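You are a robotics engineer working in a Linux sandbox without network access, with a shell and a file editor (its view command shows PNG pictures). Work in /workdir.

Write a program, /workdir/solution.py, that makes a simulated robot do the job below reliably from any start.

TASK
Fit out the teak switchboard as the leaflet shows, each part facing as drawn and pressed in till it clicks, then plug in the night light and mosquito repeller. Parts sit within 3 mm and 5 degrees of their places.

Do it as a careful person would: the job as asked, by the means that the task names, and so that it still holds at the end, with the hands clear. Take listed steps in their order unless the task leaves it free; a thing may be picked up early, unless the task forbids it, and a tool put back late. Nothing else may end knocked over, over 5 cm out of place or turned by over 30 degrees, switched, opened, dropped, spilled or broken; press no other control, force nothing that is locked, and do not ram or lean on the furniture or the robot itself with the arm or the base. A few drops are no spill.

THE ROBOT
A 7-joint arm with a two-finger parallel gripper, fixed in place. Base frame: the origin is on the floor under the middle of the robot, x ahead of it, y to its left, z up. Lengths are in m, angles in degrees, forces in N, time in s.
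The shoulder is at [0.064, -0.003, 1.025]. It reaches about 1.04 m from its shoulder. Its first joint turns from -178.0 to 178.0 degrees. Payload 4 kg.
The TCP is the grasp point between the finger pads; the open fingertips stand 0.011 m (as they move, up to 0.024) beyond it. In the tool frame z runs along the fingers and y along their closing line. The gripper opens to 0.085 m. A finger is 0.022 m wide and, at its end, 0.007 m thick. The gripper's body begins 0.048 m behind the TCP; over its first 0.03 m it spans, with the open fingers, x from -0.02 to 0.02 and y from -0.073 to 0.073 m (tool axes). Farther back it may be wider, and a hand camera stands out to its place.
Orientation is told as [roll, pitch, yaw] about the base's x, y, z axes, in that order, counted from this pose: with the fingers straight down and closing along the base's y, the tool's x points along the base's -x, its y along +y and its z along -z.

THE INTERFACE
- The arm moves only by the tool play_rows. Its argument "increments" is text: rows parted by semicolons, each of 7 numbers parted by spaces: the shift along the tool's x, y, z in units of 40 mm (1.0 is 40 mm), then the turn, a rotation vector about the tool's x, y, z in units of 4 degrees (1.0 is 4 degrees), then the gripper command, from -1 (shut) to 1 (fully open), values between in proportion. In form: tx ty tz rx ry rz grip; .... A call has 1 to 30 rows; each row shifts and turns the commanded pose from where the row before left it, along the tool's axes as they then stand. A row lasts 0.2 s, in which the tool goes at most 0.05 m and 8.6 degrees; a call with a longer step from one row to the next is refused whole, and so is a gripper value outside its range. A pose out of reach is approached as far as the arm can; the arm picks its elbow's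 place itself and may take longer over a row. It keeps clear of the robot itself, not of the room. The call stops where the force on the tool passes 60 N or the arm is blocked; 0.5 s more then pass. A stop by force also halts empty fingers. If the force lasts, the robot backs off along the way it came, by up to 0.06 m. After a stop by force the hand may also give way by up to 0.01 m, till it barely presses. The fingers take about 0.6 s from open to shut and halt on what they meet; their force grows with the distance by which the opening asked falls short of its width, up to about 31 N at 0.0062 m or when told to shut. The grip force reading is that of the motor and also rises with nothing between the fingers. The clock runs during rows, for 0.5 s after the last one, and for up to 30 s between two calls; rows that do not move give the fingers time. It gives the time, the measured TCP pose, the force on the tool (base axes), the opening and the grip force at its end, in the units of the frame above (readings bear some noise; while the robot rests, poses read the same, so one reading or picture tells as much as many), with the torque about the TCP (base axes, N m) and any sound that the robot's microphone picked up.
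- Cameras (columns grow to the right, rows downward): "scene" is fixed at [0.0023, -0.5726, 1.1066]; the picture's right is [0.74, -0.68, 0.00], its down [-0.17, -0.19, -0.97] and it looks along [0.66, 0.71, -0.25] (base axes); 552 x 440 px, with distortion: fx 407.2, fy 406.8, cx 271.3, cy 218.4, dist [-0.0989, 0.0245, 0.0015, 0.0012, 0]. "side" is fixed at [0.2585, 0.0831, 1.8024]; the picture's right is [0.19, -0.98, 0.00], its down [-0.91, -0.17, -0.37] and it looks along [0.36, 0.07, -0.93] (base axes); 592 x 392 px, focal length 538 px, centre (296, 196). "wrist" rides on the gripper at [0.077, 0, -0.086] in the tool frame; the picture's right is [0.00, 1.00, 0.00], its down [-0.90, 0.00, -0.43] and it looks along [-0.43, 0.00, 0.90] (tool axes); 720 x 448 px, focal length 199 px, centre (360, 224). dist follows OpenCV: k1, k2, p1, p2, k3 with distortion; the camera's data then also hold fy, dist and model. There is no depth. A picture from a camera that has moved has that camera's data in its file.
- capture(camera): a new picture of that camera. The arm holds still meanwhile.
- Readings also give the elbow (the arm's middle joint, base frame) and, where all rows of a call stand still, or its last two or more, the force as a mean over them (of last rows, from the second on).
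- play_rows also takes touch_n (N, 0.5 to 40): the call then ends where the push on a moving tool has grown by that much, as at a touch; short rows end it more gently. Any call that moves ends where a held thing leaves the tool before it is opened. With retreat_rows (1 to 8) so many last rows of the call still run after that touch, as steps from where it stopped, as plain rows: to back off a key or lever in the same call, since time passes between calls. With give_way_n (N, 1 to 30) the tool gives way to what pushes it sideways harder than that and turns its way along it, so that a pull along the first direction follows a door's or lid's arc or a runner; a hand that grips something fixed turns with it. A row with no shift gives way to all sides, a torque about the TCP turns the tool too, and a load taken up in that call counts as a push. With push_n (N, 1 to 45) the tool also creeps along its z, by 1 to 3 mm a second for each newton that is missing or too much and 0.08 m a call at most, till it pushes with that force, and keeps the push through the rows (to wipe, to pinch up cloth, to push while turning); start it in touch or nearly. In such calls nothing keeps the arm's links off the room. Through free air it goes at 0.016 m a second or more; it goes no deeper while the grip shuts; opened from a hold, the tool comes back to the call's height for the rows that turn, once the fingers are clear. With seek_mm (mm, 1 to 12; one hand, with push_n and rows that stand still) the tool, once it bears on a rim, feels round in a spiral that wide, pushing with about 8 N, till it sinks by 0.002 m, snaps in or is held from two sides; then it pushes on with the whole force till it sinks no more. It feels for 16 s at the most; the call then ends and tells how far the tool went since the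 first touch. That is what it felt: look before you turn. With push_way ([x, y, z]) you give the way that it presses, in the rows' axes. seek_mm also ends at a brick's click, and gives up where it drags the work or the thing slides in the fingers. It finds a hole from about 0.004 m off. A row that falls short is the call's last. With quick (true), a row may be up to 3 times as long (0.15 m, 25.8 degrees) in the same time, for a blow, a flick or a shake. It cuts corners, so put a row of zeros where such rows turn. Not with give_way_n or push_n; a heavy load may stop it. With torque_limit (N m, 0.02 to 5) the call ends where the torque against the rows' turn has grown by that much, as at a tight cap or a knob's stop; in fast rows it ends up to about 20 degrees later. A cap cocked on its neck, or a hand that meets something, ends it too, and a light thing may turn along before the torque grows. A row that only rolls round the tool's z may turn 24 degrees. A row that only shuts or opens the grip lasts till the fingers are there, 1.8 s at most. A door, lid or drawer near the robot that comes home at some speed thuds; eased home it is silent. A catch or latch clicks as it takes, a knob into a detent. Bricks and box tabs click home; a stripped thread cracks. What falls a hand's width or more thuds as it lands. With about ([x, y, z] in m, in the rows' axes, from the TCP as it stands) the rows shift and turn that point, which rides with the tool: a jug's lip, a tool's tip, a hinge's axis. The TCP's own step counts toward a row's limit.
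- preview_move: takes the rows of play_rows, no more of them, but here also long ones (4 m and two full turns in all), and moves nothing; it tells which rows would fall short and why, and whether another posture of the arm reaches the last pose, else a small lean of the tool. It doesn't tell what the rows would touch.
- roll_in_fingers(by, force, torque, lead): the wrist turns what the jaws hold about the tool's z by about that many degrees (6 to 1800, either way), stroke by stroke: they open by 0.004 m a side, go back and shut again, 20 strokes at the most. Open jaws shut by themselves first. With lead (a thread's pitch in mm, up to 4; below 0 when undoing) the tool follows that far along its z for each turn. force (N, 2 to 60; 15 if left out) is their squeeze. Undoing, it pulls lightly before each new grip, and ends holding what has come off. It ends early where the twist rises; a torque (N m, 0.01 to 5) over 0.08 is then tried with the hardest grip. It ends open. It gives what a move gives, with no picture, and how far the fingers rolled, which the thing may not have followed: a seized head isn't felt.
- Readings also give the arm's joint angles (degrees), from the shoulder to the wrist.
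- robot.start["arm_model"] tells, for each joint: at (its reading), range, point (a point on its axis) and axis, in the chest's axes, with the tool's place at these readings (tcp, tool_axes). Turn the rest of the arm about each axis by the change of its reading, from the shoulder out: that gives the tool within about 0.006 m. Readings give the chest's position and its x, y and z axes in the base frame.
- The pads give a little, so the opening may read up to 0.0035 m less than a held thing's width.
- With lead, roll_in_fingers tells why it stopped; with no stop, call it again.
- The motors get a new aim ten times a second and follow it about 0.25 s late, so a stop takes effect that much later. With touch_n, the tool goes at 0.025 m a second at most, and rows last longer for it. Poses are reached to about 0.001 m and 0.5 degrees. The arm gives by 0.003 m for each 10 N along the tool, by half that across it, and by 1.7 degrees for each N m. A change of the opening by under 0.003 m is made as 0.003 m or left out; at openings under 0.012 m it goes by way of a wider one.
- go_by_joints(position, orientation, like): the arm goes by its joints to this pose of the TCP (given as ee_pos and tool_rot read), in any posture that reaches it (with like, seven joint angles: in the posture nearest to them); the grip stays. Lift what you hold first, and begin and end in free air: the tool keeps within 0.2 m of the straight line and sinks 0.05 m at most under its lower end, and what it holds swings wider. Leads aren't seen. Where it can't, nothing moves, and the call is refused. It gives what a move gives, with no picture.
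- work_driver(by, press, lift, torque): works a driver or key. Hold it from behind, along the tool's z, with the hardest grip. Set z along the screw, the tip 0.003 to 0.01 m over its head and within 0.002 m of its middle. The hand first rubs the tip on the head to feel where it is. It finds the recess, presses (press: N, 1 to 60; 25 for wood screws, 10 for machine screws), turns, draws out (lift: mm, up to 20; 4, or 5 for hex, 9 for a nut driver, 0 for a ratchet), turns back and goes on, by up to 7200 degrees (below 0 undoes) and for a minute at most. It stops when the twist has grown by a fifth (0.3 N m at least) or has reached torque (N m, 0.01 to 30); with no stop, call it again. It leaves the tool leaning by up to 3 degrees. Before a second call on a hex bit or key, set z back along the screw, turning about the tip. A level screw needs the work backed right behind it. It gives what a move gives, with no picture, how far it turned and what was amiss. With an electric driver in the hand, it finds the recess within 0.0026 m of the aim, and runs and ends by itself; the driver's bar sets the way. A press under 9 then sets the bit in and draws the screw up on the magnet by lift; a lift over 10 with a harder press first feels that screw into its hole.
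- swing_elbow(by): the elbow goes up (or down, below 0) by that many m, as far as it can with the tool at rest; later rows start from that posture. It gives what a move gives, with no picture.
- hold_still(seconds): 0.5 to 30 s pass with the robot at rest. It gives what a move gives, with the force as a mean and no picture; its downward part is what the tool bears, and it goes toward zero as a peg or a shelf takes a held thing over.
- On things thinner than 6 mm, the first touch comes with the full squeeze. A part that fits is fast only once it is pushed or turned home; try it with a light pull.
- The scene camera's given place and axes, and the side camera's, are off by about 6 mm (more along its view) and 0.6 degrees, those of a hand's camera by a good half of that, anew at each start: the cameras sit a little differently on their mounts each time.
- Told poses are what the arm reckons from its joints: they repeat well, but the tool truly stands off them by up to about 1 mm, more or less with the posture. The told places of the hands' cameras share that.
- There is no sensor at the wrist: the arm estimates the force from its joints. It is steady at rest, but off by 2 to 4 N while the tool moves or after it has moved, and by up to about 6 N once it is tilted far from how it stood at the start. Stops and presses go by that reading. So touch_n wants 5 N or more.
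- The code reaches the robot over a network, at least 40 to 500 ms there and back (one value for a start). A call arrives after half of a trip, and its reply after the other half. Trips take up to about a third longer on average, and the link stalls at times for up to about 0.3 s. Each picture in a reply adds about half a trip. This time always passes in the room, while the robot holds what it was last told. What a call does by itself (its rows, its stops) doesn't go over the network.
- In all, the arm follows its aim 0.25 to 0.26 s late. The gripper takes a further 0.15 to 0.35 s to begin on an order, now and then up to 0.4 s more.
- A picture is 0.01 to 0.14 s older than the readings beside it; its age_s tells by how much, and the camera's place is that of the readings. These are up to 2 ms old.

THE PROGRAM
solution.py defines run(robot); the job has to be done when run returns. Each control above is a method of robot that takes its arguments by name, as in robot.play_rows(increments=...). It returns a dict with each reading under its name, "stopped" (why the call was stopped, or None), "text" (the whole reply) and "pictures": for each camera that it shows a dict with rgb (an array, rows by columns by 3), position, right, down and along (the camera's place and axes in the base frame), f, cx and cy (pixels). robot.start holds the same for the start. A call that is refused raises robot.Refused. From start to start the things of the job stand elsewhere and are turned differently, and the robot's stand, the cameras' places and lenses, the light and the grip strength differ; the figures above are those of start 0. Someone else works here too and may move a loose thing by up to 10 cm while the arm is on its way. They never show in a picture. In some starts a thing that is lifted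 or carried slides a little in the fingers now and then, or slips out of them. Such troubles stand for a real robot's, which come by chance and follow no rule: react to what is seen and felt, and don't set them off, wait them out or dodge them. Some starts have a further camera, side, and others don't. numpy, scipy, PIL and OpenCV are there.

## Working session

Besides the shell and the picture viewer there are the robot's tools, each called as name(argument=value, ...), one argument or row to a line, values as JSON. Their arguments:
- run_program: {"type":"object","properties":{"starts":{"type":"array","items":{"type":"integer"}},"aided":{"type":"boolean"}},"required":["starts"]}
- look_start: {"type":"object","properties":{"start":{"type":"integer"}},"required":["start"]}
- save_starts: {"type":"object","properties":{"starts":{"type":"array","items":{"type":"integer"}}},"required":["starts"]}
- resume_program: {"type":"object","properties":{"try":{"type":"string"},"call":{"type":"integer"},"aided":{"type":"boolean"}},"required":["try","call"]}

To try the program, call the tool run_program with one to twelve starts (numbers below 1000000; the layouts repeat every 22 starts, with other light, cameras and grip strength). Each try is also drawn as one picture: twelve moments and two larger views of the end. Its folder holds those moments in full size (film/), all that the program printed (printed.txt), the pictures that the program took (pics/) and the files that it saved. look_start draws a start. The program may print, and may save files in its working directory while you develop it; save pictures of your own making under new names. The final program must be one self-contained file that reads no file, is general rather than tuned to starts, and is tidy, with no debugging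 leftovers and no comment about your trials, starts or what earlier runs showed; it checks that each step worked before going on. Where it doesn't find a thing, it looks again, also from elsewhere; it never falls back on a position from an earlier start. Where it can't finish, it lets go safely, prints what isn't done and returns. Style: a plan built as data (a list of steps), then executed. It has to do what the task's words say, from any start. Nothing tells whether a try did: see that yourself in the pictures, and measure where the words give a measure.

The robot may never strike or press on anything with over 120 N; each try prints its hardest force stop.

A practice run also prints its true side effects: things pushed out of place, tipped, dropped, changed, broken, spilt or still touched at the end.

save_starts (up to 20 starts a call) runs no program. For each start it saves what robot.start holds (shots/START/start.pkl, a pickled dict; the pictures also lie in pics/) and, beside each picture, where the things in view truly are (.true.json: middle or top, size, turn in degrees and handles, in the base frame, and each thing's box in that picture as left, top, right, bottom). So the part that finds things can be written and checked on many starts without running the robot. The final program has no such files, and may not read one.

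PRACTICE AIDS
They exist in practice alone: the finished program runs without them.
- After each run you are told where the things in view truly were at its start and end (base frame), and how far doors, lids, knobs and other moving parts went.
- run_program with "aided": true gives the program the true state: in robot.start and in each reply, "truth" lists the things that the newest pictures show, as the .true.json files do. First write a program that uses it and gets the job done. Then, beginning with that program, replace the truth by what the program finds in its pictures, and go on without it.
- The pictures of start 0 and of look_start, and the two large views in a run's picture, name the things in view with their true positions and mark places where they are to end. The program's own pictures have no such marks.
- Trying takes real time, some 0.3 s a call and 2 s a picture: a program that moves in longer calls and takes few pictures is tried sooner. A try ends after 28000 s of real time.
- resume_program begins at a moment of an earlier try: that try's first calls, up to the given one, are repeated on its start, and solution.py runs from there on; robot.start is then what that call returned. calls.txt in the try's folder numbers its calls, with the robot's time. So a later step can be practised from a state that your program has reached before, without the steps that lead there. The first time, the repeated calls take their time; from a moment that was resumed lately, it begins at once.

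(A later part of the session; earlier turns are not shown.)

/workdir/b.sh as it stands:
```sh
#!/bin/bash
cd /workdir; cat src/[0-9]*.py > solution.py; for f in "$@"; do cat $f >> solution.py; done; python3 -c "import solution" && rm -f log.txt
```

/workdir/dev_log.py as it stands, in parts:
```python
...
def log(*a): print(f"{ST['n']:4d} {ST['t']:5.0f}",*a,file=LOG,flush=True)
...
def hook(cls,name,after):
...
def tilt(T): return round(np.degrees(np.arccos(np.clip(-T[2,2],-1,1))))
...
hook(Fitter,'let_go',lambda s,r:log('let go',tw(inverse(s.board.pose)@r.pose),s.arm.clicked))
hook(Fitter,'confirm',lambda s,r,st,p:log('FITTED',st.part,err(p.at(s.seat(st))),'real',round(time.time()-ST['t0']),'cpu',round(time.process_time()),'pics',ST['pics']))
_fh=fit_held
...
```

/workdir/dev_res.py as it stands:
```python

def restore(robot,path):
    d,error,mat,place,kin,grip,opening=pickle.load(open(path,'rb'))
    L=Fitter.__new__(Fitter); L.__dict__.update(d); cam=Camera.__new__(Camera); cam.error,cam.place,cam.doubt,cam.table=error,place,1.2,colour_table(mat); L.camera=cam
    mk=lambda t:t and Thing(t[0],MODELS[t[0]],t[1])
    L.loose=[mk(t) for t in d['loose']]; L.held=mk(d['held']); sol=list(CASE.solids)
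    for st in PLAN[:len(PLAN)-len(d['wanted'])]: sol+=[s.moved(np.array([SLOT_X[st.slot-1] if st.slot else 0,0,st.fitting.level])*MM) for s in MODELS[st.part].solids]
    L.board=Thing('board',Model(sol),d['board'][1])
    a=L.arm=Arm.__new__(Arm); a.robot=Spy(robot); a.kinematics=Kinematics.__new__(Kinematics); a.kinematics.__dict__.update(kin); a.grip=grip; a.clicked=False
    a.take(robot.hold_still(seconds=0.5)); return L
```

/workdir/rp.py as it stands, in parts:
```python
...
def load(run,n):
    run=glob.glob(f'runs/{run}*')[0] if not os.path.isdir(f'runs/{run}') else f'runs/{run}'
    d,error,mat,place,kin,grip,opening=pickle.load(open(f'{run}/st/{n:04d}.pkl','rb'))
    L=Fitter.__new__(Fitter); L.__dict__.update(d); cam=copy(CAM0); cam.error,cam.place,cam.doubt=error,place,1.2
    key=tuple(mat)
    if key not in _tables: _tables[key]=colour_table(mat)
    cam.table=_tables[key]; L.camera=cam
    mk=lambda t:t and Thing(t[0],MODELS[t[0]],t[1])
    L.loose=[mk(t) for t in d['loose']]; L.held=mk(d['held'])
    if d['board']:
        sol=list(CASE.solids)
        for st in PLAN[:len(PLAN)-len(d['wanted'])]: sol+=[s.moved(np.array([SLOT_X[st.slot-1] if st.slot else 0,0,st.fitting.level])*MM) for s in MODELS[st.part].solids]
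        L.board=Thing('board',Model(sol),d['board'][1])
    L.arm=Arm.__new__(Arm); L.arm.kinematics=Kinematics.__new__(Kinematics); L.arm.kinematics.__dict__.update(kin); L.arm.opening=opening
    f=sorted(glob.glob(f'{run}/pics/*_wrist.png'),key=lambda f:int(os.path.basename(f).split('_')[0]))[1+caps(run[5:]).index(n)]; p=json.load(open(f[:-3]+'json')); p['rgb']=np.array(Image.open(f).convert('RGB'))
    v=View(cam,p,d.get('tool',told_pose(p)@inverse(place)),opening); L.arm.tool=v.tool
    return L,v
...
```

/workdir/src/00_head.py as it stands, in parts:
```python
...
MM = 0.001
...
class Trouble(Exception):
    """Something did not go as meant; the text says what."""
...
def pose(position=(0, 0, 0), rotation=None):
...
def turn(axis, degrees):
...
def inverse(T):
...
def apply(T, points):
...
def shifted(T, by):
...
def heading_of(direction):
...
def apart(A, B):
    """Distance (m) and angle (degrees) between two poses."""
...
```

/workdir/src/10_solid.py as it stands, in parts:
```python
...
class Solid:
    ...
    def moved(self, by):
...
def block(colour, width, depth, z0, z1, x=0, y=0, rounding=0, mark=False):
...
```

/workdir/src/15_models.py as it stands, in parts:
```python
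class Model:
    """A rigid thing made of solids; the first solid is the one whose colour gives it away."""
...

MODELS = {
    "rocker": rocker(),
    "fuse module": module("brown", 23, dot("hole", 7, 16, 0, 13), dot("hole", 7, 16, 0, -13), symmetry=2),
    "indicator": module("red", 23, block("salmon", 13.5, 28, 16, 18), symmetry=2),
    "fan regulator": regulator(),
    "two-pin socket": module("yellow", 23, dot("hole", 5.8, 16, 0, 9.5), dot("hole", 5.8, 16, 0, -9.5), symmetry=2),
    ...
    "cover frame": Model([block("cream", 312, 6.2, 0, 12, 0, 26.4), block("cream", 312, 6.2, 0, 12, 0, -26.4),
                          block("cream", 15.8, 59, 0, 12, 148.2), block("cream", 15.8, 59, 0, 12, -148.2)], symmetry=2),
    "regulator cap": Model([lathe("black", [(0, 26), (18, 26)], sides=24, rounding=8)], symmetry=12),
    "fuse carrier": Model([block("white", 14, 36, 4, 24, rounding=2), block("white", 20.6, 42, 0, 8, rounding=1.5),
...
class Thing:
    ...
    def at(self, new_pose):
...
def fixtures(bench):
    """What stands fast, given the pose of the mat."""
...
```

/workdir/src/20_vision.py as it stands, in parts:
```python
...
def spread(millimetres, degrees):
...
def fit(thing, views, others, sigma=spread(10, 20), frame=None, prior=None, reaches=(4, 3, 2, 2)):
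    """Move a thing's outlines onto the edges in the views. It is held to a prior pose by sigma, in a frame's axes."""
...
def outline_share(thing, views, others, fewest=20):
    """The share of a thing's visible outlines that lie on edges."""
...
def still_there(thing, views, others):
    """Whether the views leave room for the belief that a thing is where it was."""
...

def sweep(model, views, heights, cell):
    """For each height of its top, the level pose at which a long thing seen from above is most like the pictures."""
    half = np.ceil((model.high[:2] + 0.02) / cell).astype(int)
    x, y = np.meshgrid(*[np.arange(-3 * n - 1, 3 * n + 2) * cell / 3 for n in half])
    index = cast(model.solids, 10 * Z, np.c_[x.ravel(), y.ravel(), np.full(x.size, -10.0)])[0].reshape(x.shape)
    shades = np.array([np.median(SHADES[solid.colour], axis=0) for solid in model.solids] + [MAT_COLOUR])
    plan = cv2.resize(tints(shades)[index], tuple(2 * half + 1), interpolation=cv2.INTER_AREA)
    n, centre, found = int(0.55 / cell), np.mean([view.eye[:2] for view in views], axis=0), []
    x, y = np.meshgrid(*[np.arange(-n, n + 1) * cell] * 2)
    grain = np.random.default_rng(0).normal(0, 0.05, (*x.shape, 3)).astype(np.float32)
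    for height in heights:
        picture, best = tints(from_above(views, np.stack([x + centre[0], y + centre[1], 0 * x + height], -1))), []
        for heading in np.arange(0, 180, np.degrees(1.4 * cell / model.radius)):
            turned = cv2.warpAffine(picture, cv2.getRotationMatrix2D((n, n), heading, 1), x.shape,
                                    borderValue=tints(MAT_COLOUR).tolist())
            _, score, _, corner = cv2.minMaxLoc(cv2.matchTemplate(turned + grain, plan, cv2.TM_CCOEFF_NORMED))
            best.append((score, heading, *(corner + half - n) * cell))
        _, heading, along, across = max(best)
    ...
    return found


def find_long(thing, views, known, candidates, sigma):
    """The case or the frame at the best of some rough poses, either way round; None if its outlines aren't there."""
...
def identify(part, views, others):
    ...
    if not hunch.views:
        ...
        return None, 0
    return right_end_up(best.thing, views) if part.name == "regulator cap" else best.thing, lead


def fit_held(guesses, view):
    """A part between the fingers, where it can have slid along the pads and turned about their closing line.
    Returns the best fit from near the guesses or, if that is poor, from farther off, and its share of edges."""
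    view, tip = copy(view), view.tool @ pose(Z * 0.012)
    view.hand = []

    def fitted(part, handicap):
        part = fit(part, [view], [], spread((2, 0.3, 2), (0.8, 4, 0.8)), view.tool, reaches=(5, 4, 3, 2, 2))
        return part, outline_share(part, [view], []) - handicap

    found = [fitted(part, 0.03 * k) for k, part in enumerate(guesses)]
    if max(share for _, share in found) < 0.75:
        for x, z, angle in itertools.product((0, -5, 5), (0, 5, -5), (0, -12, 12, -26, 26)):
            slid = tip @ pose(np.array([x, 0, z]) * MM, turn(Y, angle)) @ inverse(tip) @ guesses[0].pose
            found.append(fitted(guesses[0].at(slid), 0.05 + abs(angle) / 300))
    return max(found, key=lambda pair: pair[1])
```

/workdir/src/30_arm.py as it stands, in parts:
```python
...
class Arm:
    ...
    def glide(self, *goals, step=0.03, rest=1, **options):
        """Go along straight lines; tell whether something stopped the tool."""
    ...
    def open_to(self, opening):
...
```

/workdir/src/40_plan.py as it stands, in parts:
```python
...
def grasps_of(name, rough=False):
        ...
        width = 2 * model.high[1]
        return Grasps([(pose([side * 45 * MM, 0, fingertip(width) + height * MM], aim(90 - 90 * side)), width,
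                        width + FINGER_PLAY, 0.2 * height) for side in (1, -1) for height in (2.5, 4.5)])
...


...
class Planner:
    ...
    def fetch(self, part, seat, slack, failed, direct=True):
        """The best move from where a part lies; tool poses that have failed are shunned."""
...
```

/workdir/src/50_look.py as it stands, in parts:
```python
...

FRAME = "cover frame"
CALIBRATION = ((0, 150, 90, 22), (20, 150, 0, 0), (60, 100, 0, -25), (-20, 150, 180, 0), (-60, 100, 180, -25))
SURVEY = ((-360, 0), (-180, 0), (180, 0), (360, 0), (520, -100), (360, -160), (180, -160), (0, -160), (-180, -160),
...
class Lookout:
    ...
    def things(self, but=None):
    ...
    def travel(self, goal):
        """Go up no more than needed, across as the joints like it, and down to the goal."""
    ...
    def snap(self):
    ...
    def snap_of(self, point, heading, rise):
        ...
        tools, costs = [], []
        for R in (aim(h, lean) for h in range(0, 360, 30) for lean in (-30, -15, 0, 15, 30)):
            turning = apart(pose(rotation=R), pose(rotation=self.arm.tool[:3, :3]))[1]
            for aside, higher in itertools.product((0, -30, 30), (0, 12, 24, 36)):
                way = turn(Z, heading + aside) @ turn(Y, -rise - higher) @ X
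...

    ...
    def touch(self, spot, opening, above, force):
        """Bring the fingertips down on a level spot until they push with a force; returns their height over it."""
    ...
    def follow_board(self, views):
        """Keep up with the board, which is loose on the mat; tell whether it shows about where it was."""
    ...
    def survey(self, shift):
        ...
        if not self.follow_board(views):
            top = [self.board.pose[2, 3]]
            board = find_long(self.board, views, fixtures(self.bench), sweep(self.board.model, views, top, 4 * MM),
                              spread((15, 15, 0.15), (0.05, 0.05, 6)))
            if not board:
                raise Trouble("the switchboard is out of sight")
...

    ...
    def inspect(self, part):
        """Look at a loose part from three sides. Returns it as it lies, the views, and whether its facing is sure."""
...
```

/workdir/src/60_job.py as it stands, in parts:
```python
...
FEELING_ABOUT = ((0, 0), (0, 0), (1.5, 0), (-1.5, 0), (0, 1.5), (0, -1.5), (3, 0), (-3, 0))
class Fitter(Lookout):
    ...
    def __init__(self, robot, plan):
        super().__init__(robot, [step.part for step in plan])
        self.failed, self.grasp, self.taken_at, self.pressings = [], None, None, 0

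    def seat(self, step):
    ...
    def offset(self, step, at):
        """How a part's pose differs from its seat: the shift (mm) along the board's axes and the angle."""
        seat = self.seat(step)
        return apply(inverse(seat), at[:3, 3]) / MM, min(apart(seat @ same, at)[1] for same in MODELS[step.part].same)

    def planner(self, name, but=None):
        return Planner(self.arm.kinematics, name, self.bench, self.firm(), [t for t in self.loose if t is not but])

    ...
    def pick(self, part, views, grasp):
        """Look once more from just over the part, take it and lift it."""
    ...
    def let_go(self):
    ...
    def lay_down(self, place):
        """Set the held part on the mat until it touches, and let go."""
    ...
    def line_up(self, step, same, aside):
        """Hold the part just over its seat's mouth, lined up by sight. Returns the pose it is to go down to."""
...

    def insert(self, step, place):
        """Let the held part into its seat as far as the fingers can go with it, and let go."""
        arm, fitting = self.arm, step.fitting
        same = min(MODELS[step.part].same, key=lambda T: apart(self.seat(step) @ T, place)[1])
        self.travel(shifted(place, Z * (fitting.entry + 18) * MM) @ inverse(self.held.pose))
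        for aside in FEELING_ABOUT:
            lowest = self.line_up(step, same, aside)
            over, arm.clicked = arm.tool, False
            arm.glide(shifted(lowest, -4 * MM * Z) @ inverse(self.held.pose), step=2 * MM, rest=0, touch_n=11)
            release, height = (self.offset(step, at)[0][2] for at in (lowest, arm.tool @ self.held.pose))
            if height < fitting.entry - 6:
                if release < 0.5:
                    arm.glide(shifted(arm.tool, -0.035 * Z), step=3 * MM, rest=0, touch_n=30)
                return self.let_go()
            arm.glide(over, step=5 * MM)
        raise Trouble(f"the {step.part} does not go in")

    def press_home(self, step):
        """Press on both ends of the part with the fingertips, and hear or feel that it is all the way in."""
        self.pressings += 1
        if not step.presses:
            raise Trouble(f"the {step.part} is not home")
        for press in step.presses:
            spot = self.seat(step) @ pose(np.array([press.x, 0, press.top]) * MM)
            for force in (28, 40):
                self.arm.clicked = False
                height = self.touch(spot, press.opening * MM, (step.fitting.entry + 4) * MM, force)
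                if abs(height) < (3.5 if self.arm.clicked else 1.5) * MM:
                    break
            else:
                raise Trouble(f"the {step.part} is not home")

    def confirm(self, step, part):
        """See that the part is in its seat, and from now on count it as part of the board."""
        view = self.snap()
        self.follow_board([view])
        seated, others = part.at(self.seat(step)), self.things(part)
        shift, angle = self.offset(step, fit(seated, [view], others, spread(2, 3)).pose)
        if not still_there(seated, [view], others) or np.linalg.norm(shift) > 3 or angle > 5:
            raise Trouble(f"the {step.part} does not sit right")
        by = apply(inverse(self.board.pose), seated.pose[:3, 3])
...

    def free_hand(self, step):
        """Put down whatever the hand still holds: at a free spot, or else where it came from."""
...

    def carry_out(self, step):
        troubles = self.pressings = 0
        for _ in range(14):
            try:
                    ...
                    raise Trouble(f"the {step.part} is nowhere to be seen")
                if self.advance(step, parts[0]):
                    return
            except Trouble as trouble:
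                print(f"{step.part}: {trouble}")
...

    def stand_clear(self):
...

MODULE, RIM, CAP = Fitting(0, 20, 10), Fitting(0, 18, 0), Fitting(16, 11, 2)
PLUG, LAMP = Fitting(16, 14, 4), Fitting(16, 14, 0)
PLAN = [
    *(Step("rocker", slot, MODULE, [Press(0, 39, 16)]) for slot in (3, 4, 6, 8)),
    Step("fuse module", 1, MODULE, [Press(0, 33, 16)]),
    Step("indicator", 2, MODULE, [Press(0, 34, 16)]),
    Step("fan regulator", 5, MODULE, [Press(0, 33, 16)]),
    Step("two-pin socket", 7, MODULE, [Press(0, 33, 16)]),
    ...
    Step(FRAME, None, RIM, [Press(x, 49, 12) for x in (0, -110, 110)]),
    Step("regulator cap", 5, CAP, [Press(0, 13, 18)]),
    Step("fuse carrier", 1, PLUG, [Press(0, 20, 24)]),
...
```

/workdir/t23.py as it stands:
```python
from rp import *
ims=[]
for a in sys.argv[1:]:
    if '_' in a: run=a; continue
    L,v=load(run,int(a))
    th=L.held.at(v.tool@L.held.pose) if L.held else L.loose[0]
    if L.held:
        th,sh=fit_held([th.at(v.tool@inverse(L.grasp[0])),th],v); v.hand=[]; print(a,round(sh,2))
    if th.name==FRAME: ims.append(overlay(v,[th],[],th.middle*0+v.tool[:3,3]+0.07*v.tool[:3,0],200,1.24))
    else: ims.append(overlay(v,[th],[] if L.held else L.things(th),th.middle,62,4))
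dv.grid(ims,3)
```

```bash
cd /workdir && python3 - <<'E'
import re
def sub(f,a,b,c=1):
    s=open(f).read(); assert s.count(a)>=1,(f,a); open(f,'w').write(s.replace(a,b) if c==0 else s.replace(a,b,c))
V='src/20_vision.py'
sub(V,'''def sweep(model, views, heights, cell):''','''def sweep(model, views, heights, cell, headings=(0, 180)):''')
sub(V,'np.arange(0, 180, np.degrees(1.4 * cell / model.radius))','np.arange(*headings, np.degrees(1.4 * cell / model.radius))')
s=open(V).read(); i=s.index('def fit_held')
open(V,'w').write(s[:i]+'''def fit_held(guesses, view):
    """A part between the fingers, where it can have slid along the pads and turned about their closing line.
    Returns the best fit from near the guesses or, if that is poor, from farther off, and its share of edges."""
    view, tip, taken = copy(view), view.tool @ pose(Z * 0.012), guesses[0]
    view.hand = []

    def fitted(part, handicap, sigma=spread((2, 0.3, 2), (0.8, 4, 0.8)), frame=view.tool):
        part = fit(part, [view], [], sigma, frame, reaches=(5, 4, 3, 2, 2))
        return part, outline_share(part, [view], []) - handicap

    if taken.name in ONLY_SINKING:
        found = [fitted(taken.at(taken.pose @ pose(-Z * by * MM)), by / 200, ONLY_SINKING[taken.name], None) for by in (0, 5, 10)]
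        return max(found, key=lambda pair: pair[1])
    found = [fitted(part, 0.03 * k) for k, part in enumerate(guesses)]
    if max(share for _, share in found) < 0.75:
        for x, z, angle in itertools.product((0, -5, 5), (0, 5, -5), (0, -12, 12, -26, 26)):
            slid = tip @ pose(np.array([x, 0, z]) * MM, turn(Y, angle)) @ inverse(tip) @ taken.pose
            found.append(fitted(taken.at(slid), 0.05 + abs(angle) / 300))
    return max(found, key=lambda pair: pair[1])
''')
sub(V,'''def fit_held(guesses''','''# These show too little in the hand to be fitted freely; they are carried upright, so they can only slide down.
ONLY_SINKING = {FRAME: spread((0.25, 0.25, 3), (0.5, 4, 0.5)), CAP: spread((0.1, 0.1, 3), 0.2)}


def fit_held(guesses''')
for f in ('src/15_models.py','src/20_vision.py','src/40_plan.py','src/60_job.py'):
    s=open(f).read().replace('MODULE, RIM, CAP =','MODULE, RIM, KNOB =').replace('5, CAP, [','5, KNOB, [').replace('"cover frame"','FRAME').replace('"regulator cap"','CAP'); open(f,'w').write(s)
sub('src/15_models.py','MODELS = {','FRAME, CAP = "cover frame", "regulator cap"\nMODELS = {')
sub('src/15_models.py','''
                          block("cream", 15.8''','''
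                  block("cream", 15.8''')
sub('src/40_plan.py','side * 45 * MM','side * 52 * MM')
K='src/50_look.py'
sub(K,'FRAME = "cover frame"\n','')
sub(K,'''            top = [self.board.pose[2, 3]]
            board = find_long(self.board, views, fixtures(self.bench), sweep(self.board.model, views, top, 4 * MM),
                              spread((15, 15, 0.15), (0.05, 0.05, 6)))
''','''            heading = heading_of(self.board.pose[:3, 0])
            rough = sweep(self.board.model, views, [self.board.pose[2, 3]], 4 * MM, (heading - 45, heading + 45))
            board = find_long(self.board, views, fixtures(self.bench), rough, spread((15, 15, 0.15), (0.05, 0.05, 6)))
''')
sub(K,'for lean in (-30, -15, 0, 15, 30)):','for lean in range(-30, 50, 15)):')
sub(K,'itertools.product((0, -30, 30), (0, 12, 24, 36))','itertools.product(range(-150, 181, 30), (0, 12, 24, 36))')
J='src/60_job.py'
s=open(J).read(); i=s.index('    def insert(self'); j=s.index('    def free_hand(')
s=s[:i]+'''    def insert(self, step, place):
        """Let the held part into its seat as far as the fingers can go with it, and let go."""
        arm, fitting = self.arm, step.fitting
        same = min(MODELS[step.part].same, key=lambda T: apart(self.seat(step) @ T, place)[1])
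        self.travel(shifted(place, Z * (fitting.entry + 18) * MM) @ inverse(self.held.pose))
        for aside in FEELING_ABOUT:
            lowest = self.line_up(step, same, aside)
            over, arm.clicked, self.pressings = arm.tool, False, 0
            arm.glide(shifted(lowest, -4 * MM * Z) @ inverse(self.held.pose), step=2 * MM, rest=0, touch_n=11)
            release, height = (self.offset(step, at)[0][2] for at in (lowest, arm.tool @ self.held.pose))
            if arm.clicked or height < fitting.entry - 6:
                if release < 0.5:
                    arm.glide(shifted(arm.tool, -0.035 * Z), step=3 * MM, rest=0, touch_n=30)
                self.latched = arm.clicked
                return self.let_go()
            arm.glide(over, step=5 * MM)
        raise Trouble(f"the {step.part} does not go in")

    def press_home(self, step):
        """Press on both ends of the part with the fingertips, and hear or feel that it is all the way in."""
        self.pressings += 1
        for press in step.presses:
            spot = self.seat(step) @ pose(np.array([press.x, 0, press.top]) * MM)
            for force in (28, 40):
                self.arm.clicked = False
                height = self.touch(spot, press.opening * MM, (step.fitting.entry + 4) * MM, force)
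                self.latched |= self.arm.clicked
                if abs(height) < (3.5 if self.arm.clicked else 1.5) * MM:
                    break
            else:
                raise Trouble(f"the {step.part} is not home")

    def shows_seated(self, step, part, views):
        """Whether the views show the part in its seat."""
        seated, others = part.at(self.seat(step)), self.things(part)
        shift, angle = self.offset(step, fit(seated, views, others, spread((2, 2, 0.3), (1, 1, 3))).pose)
        return still_there(seated, views, others) and np.linalg.norm(shift) < 3 and angle < 5

    def book(self, step, part):
        """From now on count the part as a piece of the board."""
        by = apply(inverse(self.board.pose), self.seat(step)[:3, 3])
        self.board.model = Model(self.board.model.solids + [solid.moved(by) for solid in part.model.solids])
        self.loose.remove(part)
        self.wanted.remove(step.part)

    def advance(self, step, part):
        """Bring a part one move nearer to its seat. Returns it once it is seen to be home."""
        part, views, sure = self.inspect(part)
        shift, angle = self.offset(step, part.pose)
        started = np.hypot(*shift[:2]) < 3 and shift[2] < step.fitting.entry - 4 and angle < 8
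        if started and shift[2] < (3 if self.latched else 1.5) and (self.pressings or self.latched and step.part != FRAME):
            return part
        self.latched &= started
        if not self.latched and (not started or self.pressings > 1 or not step.presses):
            direct = sure and (step.part != CAP or part.pose[2, 2] > 0.95)
            move = self.planner(step.part, part).fetch(part, self.seat(step), step.fitting.slack * (not started),
                                                       self.failed, direct)
            if not move.grasp:
                self.loose.append(self.loose.pop(0))
                raise Trouble(f"there is no room to take the {step.part}")
            self.pick(part, views, move.grasp)
            if not move.final:
                self.lay_down(move.place)
                return None
            part = self.insert(step, move.place)
        if not self.latched or step.part == FRAME or self.offset(step, part.pose)[0][2] > 3:
            self.press_home(step)
        views = [self.snap()]
        self.follow_board(views)
        if not (self.latched or step.presses) or not self.shows_seated(step, part, views):
            raise Trouble(f"the {step.part} may not be home")
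        return part

'''+s[j:]
s=s.replace('''        self.failed, self.grasp, self.taken_at, self.pressings = [], None, None, 0
''','''        self.failed, self.grasp, self.taken_at, self.pressings, self.latched = [], None, None, 0, False
''')
s=s.replace('''        seat = self.seat(step)
        return apply(inverse(seat), at[:3, 3]) / MM, min(apart(seat @ same, at)[1] for same in MODELS[step.part].same)
''','''        seat = self.seat(step)
        angles = [np.degrees(np.arccos(at[2, 2].clip(-1, 1)))] * (step.part == CAP)
        angles += [apart(seat @ same, at)[1] for same in MODELS[step.part].same]
        return apply(inverse(seat), at[:3, 3]) / MM, min(angles)
''')
s=s.replace('''        troubles = self.pressings = 0
''','''        troubles, self.pressings, self.latched = 0, 0, False
''')
s=s.replace('''                if self.advance(step, parts[0]):
                    return
''','''                fitted = self.advance(step, parts[0])
                if fitted:
                    return self.book(step, fitted)
''')
open(J,'w').write(s)
sub('dev_log.py',"hook(Fitter,'confirm'","hook(Fitter,'book'")
sub('dev_res.py',"L.__dict__.update(d);","L.latched=False; L.__dict__.update(d);")
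E
cat > dev_x.py <<'E'
def run(robot):
    import glob
    n=int(open('/workdir/res.txt').read().split()[1]); r=open('/workdir/res.txt').read().split()[0]
    L=restore(robot,f'/workdir/runs/{r}/st/{n:04d}.pkl'); L.stale=False
    try:
        for st in PLAN[len(PLAN)-len(L.wanted):]: L.carry_out(st)
    except Trouble as t: print('stopped',t)
    except Exception: log(traceback.format_exc())
    L.stand_clear(); log('END')
E
ls runs/016_start22/st | tail -42 | head -4; ls runs/016_start22/ ; sed -n 686,692p runs/016_start22/calls.txt | cut -c1-100
```

```text
0677.pkl
0687.pkl
0690.pkl
0692.pkl
calls.txt
film
film.png
log.txt
pics
printed.txt
solution.py
st
686 1574.2 s play_rows
687 1574.4 s capture
688 1576.5 s play_rows
689 1581.0 s play_rows
690 1581.2 s capture
691 1583.9 s play_rows
692 1584.1 s capture
```

```bash
cd /workdir && echo "016_start22 690" > res.txt && ./b.sh dev_log.py dev_res.py dev_x.py
```

```text
(no output)
```

resume_program(
  try="016_start22",
  call=690,
  aided=true,
)

```text
start 22: the program ran to its end; ended at 2266 s after 319 calls; force stops 0; side effects: none; picture: runs/017_start22/film.png
truly, at the start (base frame, m): rocker module middle [0.577, 0.415, 0.767], turned -90.0 degrees; rocker module middle [0.629, 0.472, 0.758], turned 129.0 degrees; rocker module middle [0.529, -0.127, 0.758], turned -148.0 degrees; rocker module middle [0.692, -0.165, 0.758], turned 134.0 degrees; fuse module middle [0.698, 0.397, 0.758], turned -46.0 degrees; indicator module middle [0.668, 0.344, 0.758], turned 64.0 degrees; fan regulator module middle [0.568, 0.505, 0.77], turned -96.0 degrees; two-pin module middle [0.633, -0.077, 0.758], turned 7.0 degrees; three-pin module middle [0.482, -0.02, 0.757], turned 102.0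 degrees; cover frame middle [0.587, 0.14, 0.761], turned -90.0 degrees; porcelain fuse carrier middle [0.739, 0.52, 0.758], turned 1.0 degrees; regulator cap middle [0.597, -0.285, 0.756], turned -176.0 degrees; night light middle [0.759, -0.105, 0.782], turned -90.0 degrees; mosquito repeller middle [0.826, -0.269, 0.767], turned 14.0 degrees; teak switch case middle [0.717, 0.14, 0.769], turned -90.0 degrees; switchboard work board middle [0.697, 0.14, 0.749], turned -90.0 degrees
truly, at the end (base frame, m): rocker module middle [0.717, 0.062, 0.791], turned -90.0 degrees; rocker module middle [0.717, 0.216, 0.791], turned -90.0 degrees; rocker module middle [0.717, 0.114, 0.791], turned -90.0 degrees; rocker module middle [0.717, 0.19, 0.791], turned -90.0 degrees; fuse module middle [0.717, 0.268, 0.789], turned 90.0 degrees; indicator module middle [0.717, 0.242, 0.79], turned -90.0 degrees; fan regulator module middle [0.717, 0.152, 0.794], turned -90.0 degrees; two-pin module middle [0.717, 0.088, 0.789], turned -90.0 degrees; three-pin module middle [0.717, 0.024, 0.789], turned -90.0 degrees; cover frame middle [0.717, 0.14, 0.797], turned 90.0 degrees; porcelain fuse carrier middle [0.594, -0.102, 0.758], turned -150.0 degrees; regulator cap middle [0.717, 0.152, 0.816], turned 99.0 degrees; night light middle [0.759, -0.105, 0.782], turned -90.0 degrees; mosquito repeller middle [0.826, -0.269, 0.767], turned 12.0 degrees; teak switch case middle [0.717, 0.14, 0.769], turned -90.0 degrees; switchboard work board middle [0.697, 0.14, 0.749], turned -90.0 degrees
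fuse carrier: the fuse carrier has shifted too far in the fingers
fuse carrier: the fuse carrier is not where it was
stopped the fuse carrier could not be fitted
```

```bash
cd /workdir && grep -v "board True" runs/017_start22/log.txt | cut -c1-200 | head -80
```

```text
   8  1595     lead inf share 0.93
   8  1595 inspect fuse carrier [-381.   23.  -34.] moved [1.2 0.7] ERR [ 1.   0.7 -1.4] tilt 103.3/102 yaw -177.9/1.0 True
   8  1595 plan 32.0 w 42 c 3.2 y [ 0. -1.  0.] 37 > 50 stage [ -25. -140.  -34.] ptilt 90
  16  1614 picked 42.0 refit [ 0.  0. -0.  0. -0.  0.] short [-0.5  0.   0.1]
  20  1622     held d [-2.1  0.   3. ] [0.3 8.2 0.1] true d [ 0.4  0.8 -1.5] sh 0.83 ERR [ 0.8 -1.9 -4.8] tilt 81.9/89 yaw -86.0/118.0
  23  1628 let go [ -23.1 -140.1  -38.6   -0.    81.6    0.2] False
  36  1653     lead inf share 0.85
  36  1653 inspect fuse carrier [ -18. -140.  -34.] moved [  6.  179.8] ERR [ 0.8  0.3 -1.4] tilt 101.6/102 yaw -89.5/-90.0 True
  36  1653 plan 26.5 w 42 c 2.8 y [ 0. -1.  0.] 12 > 0 stage [ -24. -137.  -34.] ptilt 90
  44  1671 picked 42.0 refit [ 0.1 -0.1  0.   0.  -0.3 -0.1] short [0.5 0.  0. ]
  46  1674     held d [-1.7  0.1  1.3] [-0.4  0.3 -0.3] true d [-0.4 -0.8 -1.9] sh 0.87 ERR [ 0.1 -1.5 -3.2] tilt 90.3/90 yaw -165.0/-100.0
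  49  1680 let go [ -22.2 -138.1  -35.5  111.   -29.7  110.6] False
  59  1699     lead inf share 0.87
  59  1699 inspect fuse carrier [ -18. -141.  -34.] moved [  3.2 179.4] ERR [ 0.9  0.6 -1.1] tilt 102.0/102 yaw 61.3/-120.0 True
  59  1699 plan 20.8 w 42 c 4.1 y [-0.  1. -0.] 62 > 40 final [0. 0. 4.] ptilt 0
  67  1723 picked 42.0 refit [-0.   0.   0.1 -0.1  0.2 -0.1] short [ 0.5  0.  -0.3]
  71  1732     held d [-9.3 -0.1  6.1] [-0.4 13.6  0.1] true d [-9.6  0.4  5.1] sh 0.91 ERR [ 0.5  0.4 -1. ] tilt 13.9/17 yaw 90.5/-90.0
  71  1732 TROUBLE the fuse carrier has shifted too far in the fingers
  75  1744     held d [-11.    0.2   8.2] [-0.  14.8 -0.1] true d [-9.  -0.5  5.5] sh 0.87 ERR [ 0.3 -0.6 -3.4] tilt 91.4/93 yaw 37.1/-144.0
  78  1750 let go [ 238.4 -115.4  -35.7   47.3   82.2  -46.5] False
  85  1765     lead inf share 0.84
  85  1765 inspect fuse carrier [ 240. -121.  -33.] moved [ 3.8 11. ] ERR [ 0.7  0.2 -1. ] tilt 102.4/102 yaw 33.1/-150.0 True
  85  1765 plan 26.6 w 42 c 2.8 y [ 0. -1.  0.] 12 > 0 stage [ 238. -116.  -34.] ptilt 90
  93  1786 picked 42.0 refit [-0.  -0.  -0.1 -0.   0.   0. ] short [ 0.   0.  -0.1]
  95  1790     held d [-0.9  0.1  1. ] [ 0.3 -3.   0.1] true d [ 0.7  0.3 -1. ] sh 0.92 ERR [ 1.5  0.6 -2.1] tilt 93.1/90 yaw 19.6/110.0
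  98  1796 let go [ 238.3 -115.   -34.4   48.8   83.3  -45.6] False
 107  1811     lead inf share 0.85
 107  1811 inspect fuse carrier [ 242. -122.  -34.] moved [4.2 9.4] ERR [ 0.4 -0.1 -1.3] tilt 102.4/102 yaw 34.0/-150.0 True
 107  1811 plan 26.6 w 42 c 2.8 y [ 0. -1.  0.] 12 > 0 stage [ 238. -116.  -34.] ptilt 90
 115  1832 picked 42.0 refit [-0.  -0.  -0.1  0.1 -0.1  0. ] short [-0.1  0.   0.4]
 117  1835     held d [-1.1  0.1  1. ] [ 0.1 -2.5 -0.2] true d [ 0.8  0.2 -1.6] sh 0.93 ERR [ 1.6  0.8 -2.6] tilt 92.1/89 yaw 23.0/85.0
 120  1842 let go [ 237.8 -115.1  -34.5   47.7   82.8  -45.7] False
 129  1856     lead inf share 0.85
 129  1856 inspect fuse carrier [ 241. -123.  -34.] moved [ 4.1 10.2] ERR [ 0.3 -0.5 -1.3] tilt 102.2/102 yaw 36.0/-149.0 True
 129  1856 plan 26.7 w 42 c 2.8 y [ 0. -1.  0.] 12 > 0 stage [ 238. -116.  -34.] ptilt 90
 136  1876 picked 42.0 refit [-0.1  0.  -0.1  0.1 -0.  -0.1] short [-0.3  0.   0.1]
 138  1879     held d [-0.7  0.1  0.6] [ 0.6 -2.5 -0.4] true d [ 0.8  0.6 -1.2] sh 0.91 ERR [ 1.5  0.4 -1.8] tilt 92.3/90 yaw 24.1/78.0
 141  1886 let go [ 238.3 -115.3  -34.4   47.6   83.   -45.6] False
 150  1901     lead inf share 0.84
 150  1901 inspect fuse carrier [ 242. -122.  -34.] moved [  3.9 179.1] ERR [ 0.5  0.1 -1.2] tilt 102.8/102 yaw -146.1/-150.0 True
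 150  1901 plan 26.6 w 42 c 2.8 y [ 0. -1.  0.] 13 > 0 stage [ 238. -116.  -34.] ptilt 90
 156  1918 picked 42.0 refit [ 0.1 -0.1  0.1 -0.  -0.2  0.1] short [-0.1  0.   0.1]
 158  1920     held d [-1.2  0.1  1.2] [-0.6 -2.1  0.4] true d [-0.4 -0.9 -1.4] sh 0.96 ERR [-0.2 -1.3 -2.6] tilt 87.7/89 yaw 47.3/60.0
 161  1926 let go [ 239.3 -116.4  -35.    88.   -52.2   92.4] False
 169  1943     lead 0.0 share None
 169  1943 TROUBLE the fuse carrier is not where it was
 191  1980 survey 3 3
 199  2001     lead inf share 0.87
 199  2001 inspect fuse carrier [ 241. -122.  -33.] moved [1.3 0.9] ERR [ 1.1  0.2 -1. ] tilt 103.1/102 yaw 31.6/-150.0 True
 199  2001 plan 26.6 w 42 c 2.8 y [ 0. -1.  0.] 13 > 0 stage [ 238. -116.  -34.] ptilt 90
 206  2023 picked 42.0 refit [-0.1  0.  -0.1  0.1  0.  -0.1] short [ 0.5  0.  -0.5]
 208  2026     held d [-1.   0.   1.2] [ 0.1 -2.6 -0.2] true d [ 0.5  0.7 -1. ] sh 0.92 ERR [ 1.7  0.2 -2.2] tilt 92.8/90 yaw 20.9/86.0
 211  2032 let go [ 238.9 -114.4  -34.3   48.3   83.2  -45.5] False
 220  2047     lead inf share 0.84
 220  2047 inspect fuse carrier [ 241. -122.  -34.] moved [ 4.3 10.2] ERR [ 0.7  0.1 -1.3] tilt 102.9/102 yaw 32.1/-149.0 True
 220  2047 plan 26.6 w 42 c 2.8 y [ 0. -1.  0.] 13 > 0 stage [ 238. -116.  -34.] ptilt 90
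 227  2068 picked 42.0 refit [-0.   0.  -0.1 -0.1 -0.1 -0.2] short [0.5 0.  0.1]
 229  2070     held d [-1.3  0.1  1.1] [-0.3 -2.6  0.2] true d [ 0.4  0.3 -1. ] sh 0.91 ERR [ 1.6  0.6 -2.1] tilt 92.8/89 yaw 35.2/60.0
 232  2077 let go [ 237.8 -114.1  -34.7   48.1   83.4  -46.2] False
 241  2092     lead inf share 0.84
 241  2092 inspect fuse carrier [ 241. -122.  -34.] moved [ 4.6 10.2] ERR [ 1.2 -0.6 -1.2] tilt 102.9/102 yaw 33.7/-150.0 True
 241  2092 plan 26.6 w 42 c 2.8 y [ 0. -1.  0.] 13 > 0 stage [ 238. -116.  -34.] ptilt 90
 248  2116 picked 42.0 refit [-0.   0.  -0.1 -0.1 -0.1 -0.1] short [-0.4  0.   0. ]
 250  2118     held d [-1.3  0.1  1.3] [ 0.  -2.9  0.3] true d [ 1.1  0.6 -1. ] sh 0.93 ERR [ 2.3  0.8 -2.3] tilt 93.1/90 yaw 29.2/87.0
 253  2125 let go [ 237.5 -114.1  -34.8   48.7   83.6  -46.2] False
 262  2140     lead inf share 0.72
 262  2140 inspect fuse carrier [ 241. -122.  -34.] moved [4.3 6.6] ERR [ 0.8 -0.1 -2.1] tilt 98.2/102 yaw 50.9/-150.0 True
 262  2140 plan 27.3 w 42 c 3.2 y [ 0. -1.  0.] 9 > 0 stage [ 238. -116.  -34.] ptilt 90
 269  2162 picked 42.3 refit [-0.6  0.3 -0.1  1.5  2.8  1.3] short [-0.4  0.   0.1]
 271  2165     held d [-1.3  0.1  0.3] [ 0.6 -4.7  0.3] true d [ 0.7 -0.1 -1.7] sh 0.94 ERR [ 1.6  1.1 -2. ] tilt 94.3/91 yaw 24.8/158.0
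 274  2172 let go [ 237.8 -115.5  -34.2   49.5   84.5  -45.6] False
 283  2186     lead inf share 0.86
 283  2186 inspect fuse carrier [ 240. -123.  -34.] moved [4.  7.9] ERR [ 0.9  0.2 -1.2] tilt 102.3/102 yaw 30.3/-151.0 True
 283  2186 plan 26.6 w 42 c 2.8 y [ 0. -1.  0.] 12 > 0 stage [ 238. -116.  -34.] ptilt 90
 290  2209 picked 42.0 refit [-0.   0.1 -0.1 -0.3 -0.2 -0.3] short [-1.1  0.  -0.3]
 292  2211     held d [-0.6  0.   1.2] [ 0.3 -5.3 -0.1] true d [ 1.2  0.1 -1.1] sh 0.91 ERR [ 1.5  0.8 -2.3] tilt 95.1/92 yaw 25.5/-153.0
 295  2218 let go [ 238.6 -115.9  -34.3   49.3   85.3  -44.7] False
 304  2232     lead inf share 0.87
 304  2232 inspect fuse carrier [ 242. -123.  -34.] moved [3.9 7.3] ERR [ 0.9 -0.3 -1.3] tilt 102.3/102 yaw 35.0/-150.0 True
 304  2232 plan 26.6 w 42 c 2.8 y [ 0. -1.  0.] 12 > 0 stage [ 238. -116.  -34.] ptilt 90
```

```bash
cd /workdir && export OMP_NUM_THREADS=1 OPENBLAS_NUM_THREADS=1 && cat > t26.py <<'E'
import glob,json,numpy as np
for s in range(22):
    T={}
    for f in glob.glob(f'shots/{s}/pics/*.true.json')+glob.glob(f'shots/{s}/*.true.json'):
        d=json.load(open(f)); d=d['things'] if isinstance(d,dict) and 'things' in d else d
        for t in d: T[t['name'][:9]]=t
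    b=T['teak swit']; a=np.radians(b['yaw']); R=np.array([[np.cos(a),np.sin(a)],[-np.sin(a),np.cos(a)]])
    o=''
    for k in ('porcelain','regulator','night lig','mosquito '):
        if k in T:
            t=T[k]; p=R@(np.array(t['centre'][:2])-b['centre'][:2])*1e3; o+=f" | {k[:3]} {p[0]:4.0f},{p[1]:4.0f} z{(t['centre'][2]-.747)*1e3:2.0f} t{t['tilt']:3} r{np.hypot(t['centre'][0]-.064,t['centre'][1]):.2f}"
    print(f'{s:2}',b['centre'][:2],b['yaw'],o)
E
python3 t26.py; sed -i 's/cam.table=_tables\[key\]; L.camera=cam/cam.table=_tables[key]; L.camera=cam/' rp.py; ls runs/017_start22/pics | head -3; ls runs/017_start22/pics | wc -l; ls runs/017_start22/st | wc -l
```

```text
1003_wrist.json
1003_wrist.png
1012_wrist.json
160
79Traceback (most recent call last):
  File "/workdir/t26.py", line 7, in <module>
    b=T['teak swit']; a=np.radians(b['yaw']); R=np.array([[np.cos(a),np.sin(a)],[-np.sin(a),np.cos(a)]])
      ~^^^^^^^^^^^^^
KeyError: 'teak swit'
```

```bash
cd /workdir && cat tab.py | head -20; find shots/0 | head -12; ls runs/017_start22/pics | grep png | sort -n | head -30 | tr '\n' ' '; ls runs/017_start22/st | head -22 | tr '\n' ' '
```

```text
import json,pickle,glob
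for s in range(22):
    st=pickle.load(open(f'shots/{s}/start.pkl','rb'))
    seen={}
    for f in glob.glob(f'shots/{s}/pics/*.true.json'):
        for t in json.load(open(f))['things']:
            seen[(t['name'],tuple(t['centre']))]=t
    print('START',s,st['ee_pos'],st['tool_rot'],'sh',st['arm_model']['point'][1],st['chest position'],len(seen))
    print('   '+'; '.join(f"{t['name'].split()[0][:5]} {t['centre'][0]:.2f},{t['centre'][1]:.2f},{t['centre'][2]:.3f} y{t['yaw']:.0f} t{t['tilt']}" for k,t in sorted(seen.items())))
shots/0
shots/0/start.pkl
shots/0/pics
shots/0/pics/000_wrist.true.json
shots/0/pics/000_scene.png
shots/0/pics/000_side.true.json
shots/0/pics/000_wrist.json
shots/0/pics/000_scene.json
shots/0/pics/000_scene.true.json
shots/0/pics/000_wrist.png
shots/0/pics/000_side.json
shots/0/pics/000_side.png
747_wrist.png 750_wrist.png 752_wrist.png 756_wrist.png 760_wrist.png 768_wrist.png 776_wrist.png 781_wrist.png 785_wrist.png 789_wrist.png 795_wrist.png 802_wrist.png 804_wrist.png 808_wrist.png 812_wrist.png 821_wrist.png 825_wrist.png 831_wrist.png 833_wrist.png 835_wrist.png 839_wrist.png 845_wrist.png 853_wrist.png 855_wrist.png 857_wrist.png 862_wrist.png 868_wrist.png 876_wrist.png 878_wrist.png 880_wrist.png 0002.pkl 0004.pkl 0008.pkl 0012.pkl 0020.pkl 0028.pkl 0032.pkl 0036.pkl 0040.pkl 0046.pkl 0053.pkl 0055.pkl 0059.pkl 0063.pkl 0071.pkl 0075.pkl 0081.pkl 0083.pkl 0085.pkl 0089.pkl 0095.pkl 0103.pkl 
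```

```bash
cd /workdir && export OMP_NUM_THREADS=1 OPENBLAS_NUM_THREADS=1 && cat > t26.py <<'E'
import glob,json,numpy as np
for s in range(22):
    T={}
    for f in glob.glob(f'shots/{s}/pics/*.true.json'):
        for t in json.load(open(f))['things']: T[t['name'][:9]]=t
    b=T.get('cover fra'); 
    if not b: print(s,list(T)); continue
    a=np.radians(b['yaw']); R=np.array([[np.cos(a),np.sin(a)],[-np.sin(a),np.cos(a)]])
    o=''
    for k in ('porcelain','regulator','night lig','mosquito '):
        if k in T:
            t=T[k]; p=R@(np.array(t['centre'][:2])-b['centre'][:2])*1e3-[0,130]; o+=f" | {k[:3]} {p[0]:4.0f},{p[1]:4.0f} z{(t['centre'][2]-.747)*1e3:2.0f} t{t['tilt']:3} r{np.hypot(t['centre'][0]-.064,t['centre'][1]):.2f}"
    print(f'{s:2}',b['centre'][:2],b['yaw'],o)
E
python3 t26.py; python3 t23.py 017_start22 20 46 63 71 75 95
```

```text
 0 [0.587, 0.14] -90.0  | por -380,  22 z11 t102 r0.85 | reg  425,-120 z 9 t  0 r0.60 | nig  245,  42 z35 t  0 r0.70 | mos  409, 109 z20 t 90 r0.81
 1 [0.537, 0.19] -90.0  | por -212,  37 z11 t102 r0.76 | reg  333,-114 z 9 t  0 r0.51 | nig  156,-222 z 2 t 83 r0.38 | mos  375,  -9 z20 t 90 r0.62
 2 [0.437, 0.14] -90.0  | por -315,  56 z11 t102 r0.72 | reg  352, -41 z 9 t  0 r0.51 | nig  192,  66 z14 t 83 r0.57 | mos  391,  75 z20 t 90 r0.63
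 3 [0.487, 0.09] -90.0  | por -230,  97 z11 t102 r0.72 | reg  345,-170 z 9 t  0 r0.46 | nig  196,  40 z14 t 83 r0.60 | mos  378,  77 z20 t 90 r0.69
 4 [0.537, 0.09] -90.0  | por -144, 102 z11 t102 r0.74 | reg  418, -83 z 9 t  0 r0.61 | nig  245,  42 z35 t  0 r0.66 | mos  317,  -8 z20 t 90 r0.64
 5 [0.587, 0.04] -90.0  | por -347,  32 z11 t102 r0.79 | reg  406, -35 z 9 t  0 r0.72 | nig  245,  42 z35 t  0 r0.72 | mos  408,  85 z20 t 90 r0.82
 6 [0.537, 0.09] -90.0  | por -203,  15 z11 t102 r0.68 | reg  327, -42 z 9 t  0 r0.61 | nig  267,  -7 z14 t 83 r0.62 | mos  393,  32 z20 t 90 r0.70
 7 [0.587, 0.14] -90.0  | por -292, -12 z11 t102 r0.77 | reg   47,-212 z 1 t 90 r0.45 | nig  245,  42 z35 t  0 r0.70 | mos  351, 115 z20 t 90 r0.80
 8 [0.493, 0.266] -45.0  | por -299,  87 z11 t102 r0.73 | reg  427,-174 z 9 t  0 r0.70 | nig  230,-224 z 2 t 83 r0.53 | mos  380,   2 z20 t 90 r0.80
 9 [0.537, 0.04] -90.0  | por -308,  71 z11 t102 r0.76 | reg  334,-183 z 9 t  0 r0.51 | nig  245,  42 z35 t  0 r0.68 | mos  413,  69 z20 t 90 r0.77
10 [0.487, 0.09] -90.0  | por -347,   1 z11 t102 r0.71 | reg  411, -59 z 9 t  0 r0.59 | nig  245,  42 z35 t  0 r0.61 | mos  348, 122 z20 t 90 r0.72
11 [0.487, 0.14] -90.0  | por -405,   8 z11 t102 r0.78 | reg  400,-135 z 9 t  0 r0.49 | nig  245,  42 z35 t  0 r0.60 | mos  477,   5 z 9 t 90 r0.65
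12 [0.587, 0.09] -90.0  | por -224,   0 z11 t102 r0.72 | reg  464,-111 z 1 t 87 r0.66 | nig  165,-204 z 8 t105 r0.46 | mos  420,  14 z20 t 90 r0.74
13 [0.537, 0.04] -90.0  | por -299,  -5 z11 t102 r0.69 | reg  388, -44 z 9 t  0 r0.66 | nig  257,-201 z 9 t108 r0.46 | mos  413,  32 z20 t 90 r0.74
14 [0.487, 0.14] -90.0  | por -345,   9 z11 t102 r0.74 | reg  403, -53 z 9 t  0 r0.56 | nig  245,  42 z35 t  0 r0.60 | mos  328, 126 z20 t 90 r0.70
15 [0.487, 0.19] -90.0  | por -160, 128 z11 t102 r0.77 | reg  433, -64 z 9 t  0 r0.55 | nig  245,  42 z35 t  0 r0.60 | mos  326,  91 z20 t 90 r0.66
16 [0.437, 0.19] -90.0  | por -393,  -1 z11 t102 r0.77 | reg  317,-131 z 9 t  0 r0.39 | nig  245,  42 z35 t  0 r0.55 | mos  373,  16 z26 t  5 r0.55
17 [0.537, 0.04] -90.0  | por -189, 102 z11 t102 r0.74 | reg  390,-173 z 9 t  0 r0.55 | nig  245,  42 z35 t  0 r0.68 | mos  322,  -7 z20 t 90 r0.66
18 [0.487, 0.04] -90.0  | por -285, 129 z11 t102 r0.76 | reg  402, -32 z 9 t  0 r0.63 | nig  245,  42 z35 t  0 r0.63 | mos  392,  81 z20 t 90 r0.73
19 [0.537, 0.14] -90.0  | por -284, 114 z11 t102 r0.83 | reg  319, -68 z 9 t  0 r0.56 | nig  245,  42 z35 t  0 r0.65 | mos  334,  99 z20 t 90 r0.73
20 [0.537, 0.14] -90.0  | por -311,  82 z11 t102 r0.82 | reg  379,-175 z 9 t  0 r0.49 | nig  245,  42 z35 t  0 r0.65 | mos   92, 119 z20 t 90 r0.72
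21 [0.487, 0.04] -90.0  | por -186, 129 z11 t102 r0.72 | reg  395,-186 z 9 t  0 r0.51 | nig  245,  42 z35 t  0 r0.63 | mos  356, 136 z20 t 90 r0.76
20 0.83
46 0.87
71 0.91
75 0.87
95 0.92
```

View /workdir/v/a.png

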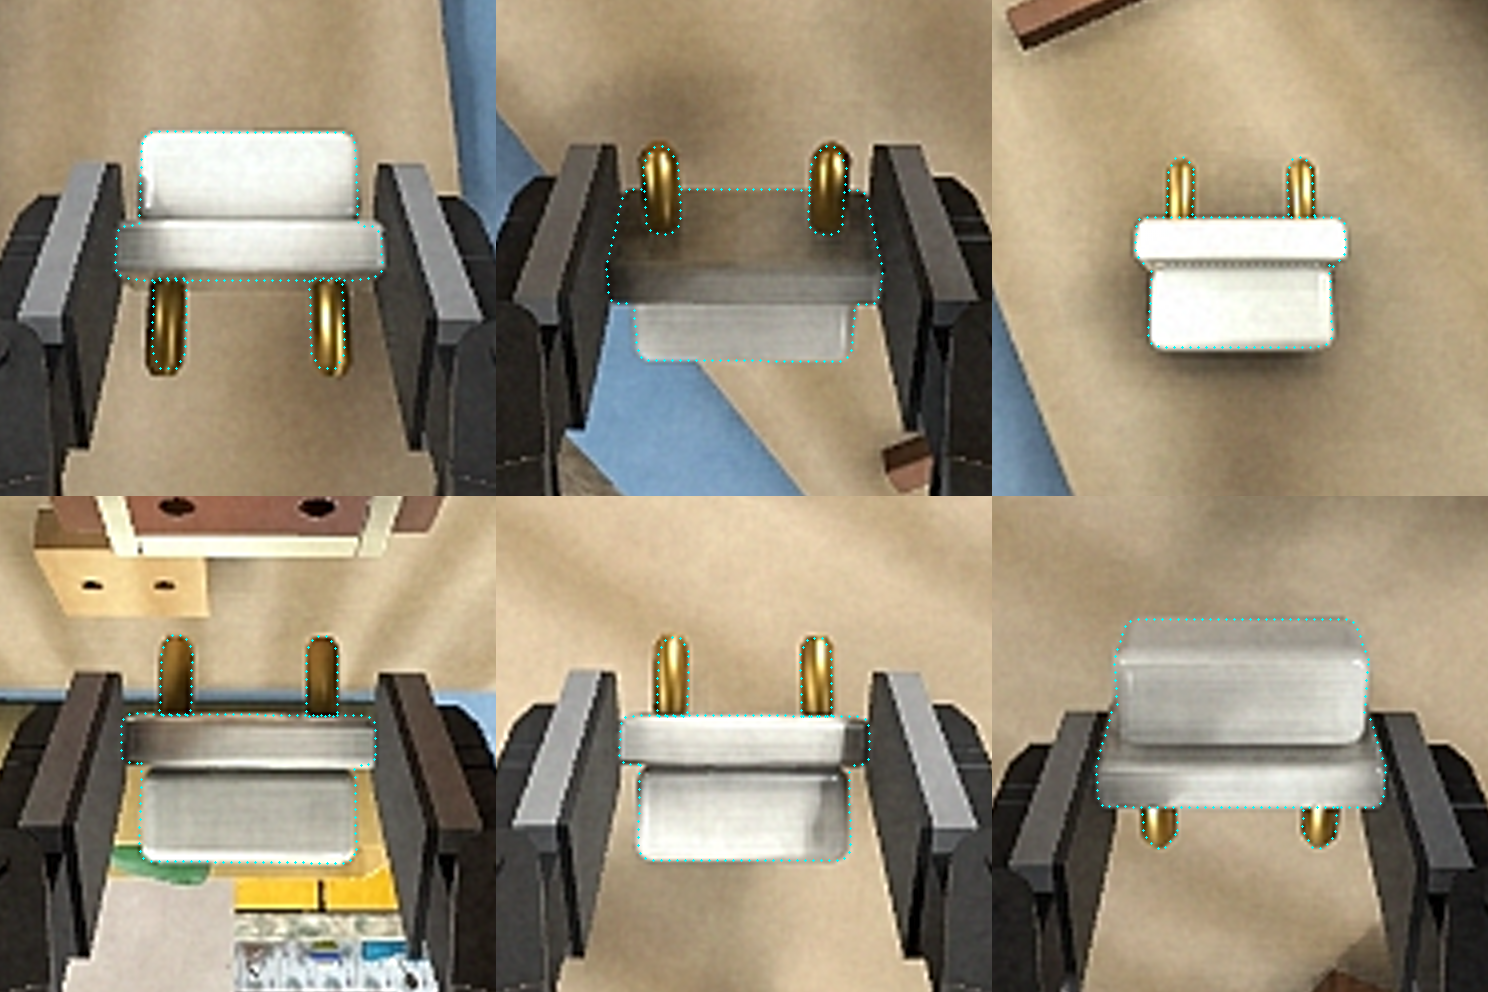

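```bash
cd /workdir && sed -n 750,764p runs/017_start22/calls.txt | tr '\n' ';'; cat > dev_y.py <<'E'
def run(robot):
    L=restore(robot,'/workdir/runs/017_start22/st/0063.pkl'); a=L.arm
    def show(tag):
        r=a.robot.capture(camera='wrist'); t=[t for t in r['truth'] if t['name'].startswith('porc')][0]
        log(tag,apply(inverse(a.tool),t['centre'])*1e3,t['centre'],t['tilt'],a.tool[:3,3]*1e3,tilt(a.tool),a.opening,a.reading['contact_force'],a.reading['finger_force'])
    show('start'); a.grip=1; a.open_to(0); show('closed')
    for dz in (3,3,6,10,28):
        a.glide(shifted(a.tool,Z*dz*MM),step=.01); show(dz)
E
./b.sh dev_log.py dev_res.py dev_y.py
```

```text
750 1699.4 s capture;751 1706.5 s play_rows;752 1712.2 s play_rows;753 1713.9 s play_rows;754 1714.0 s capture;755 1715.6 s play_rows;756 1718.8 s play_rows;757 1720.6 s play_rows;758 1722.8 s play_rows;759 1723.7 s play_rows;760 1730.5 s play_rows;761 1731.9 s play_rows;762 1732.1 s capture;763 1736.3 s play_rows;764 1742.2 s play_rows;
```

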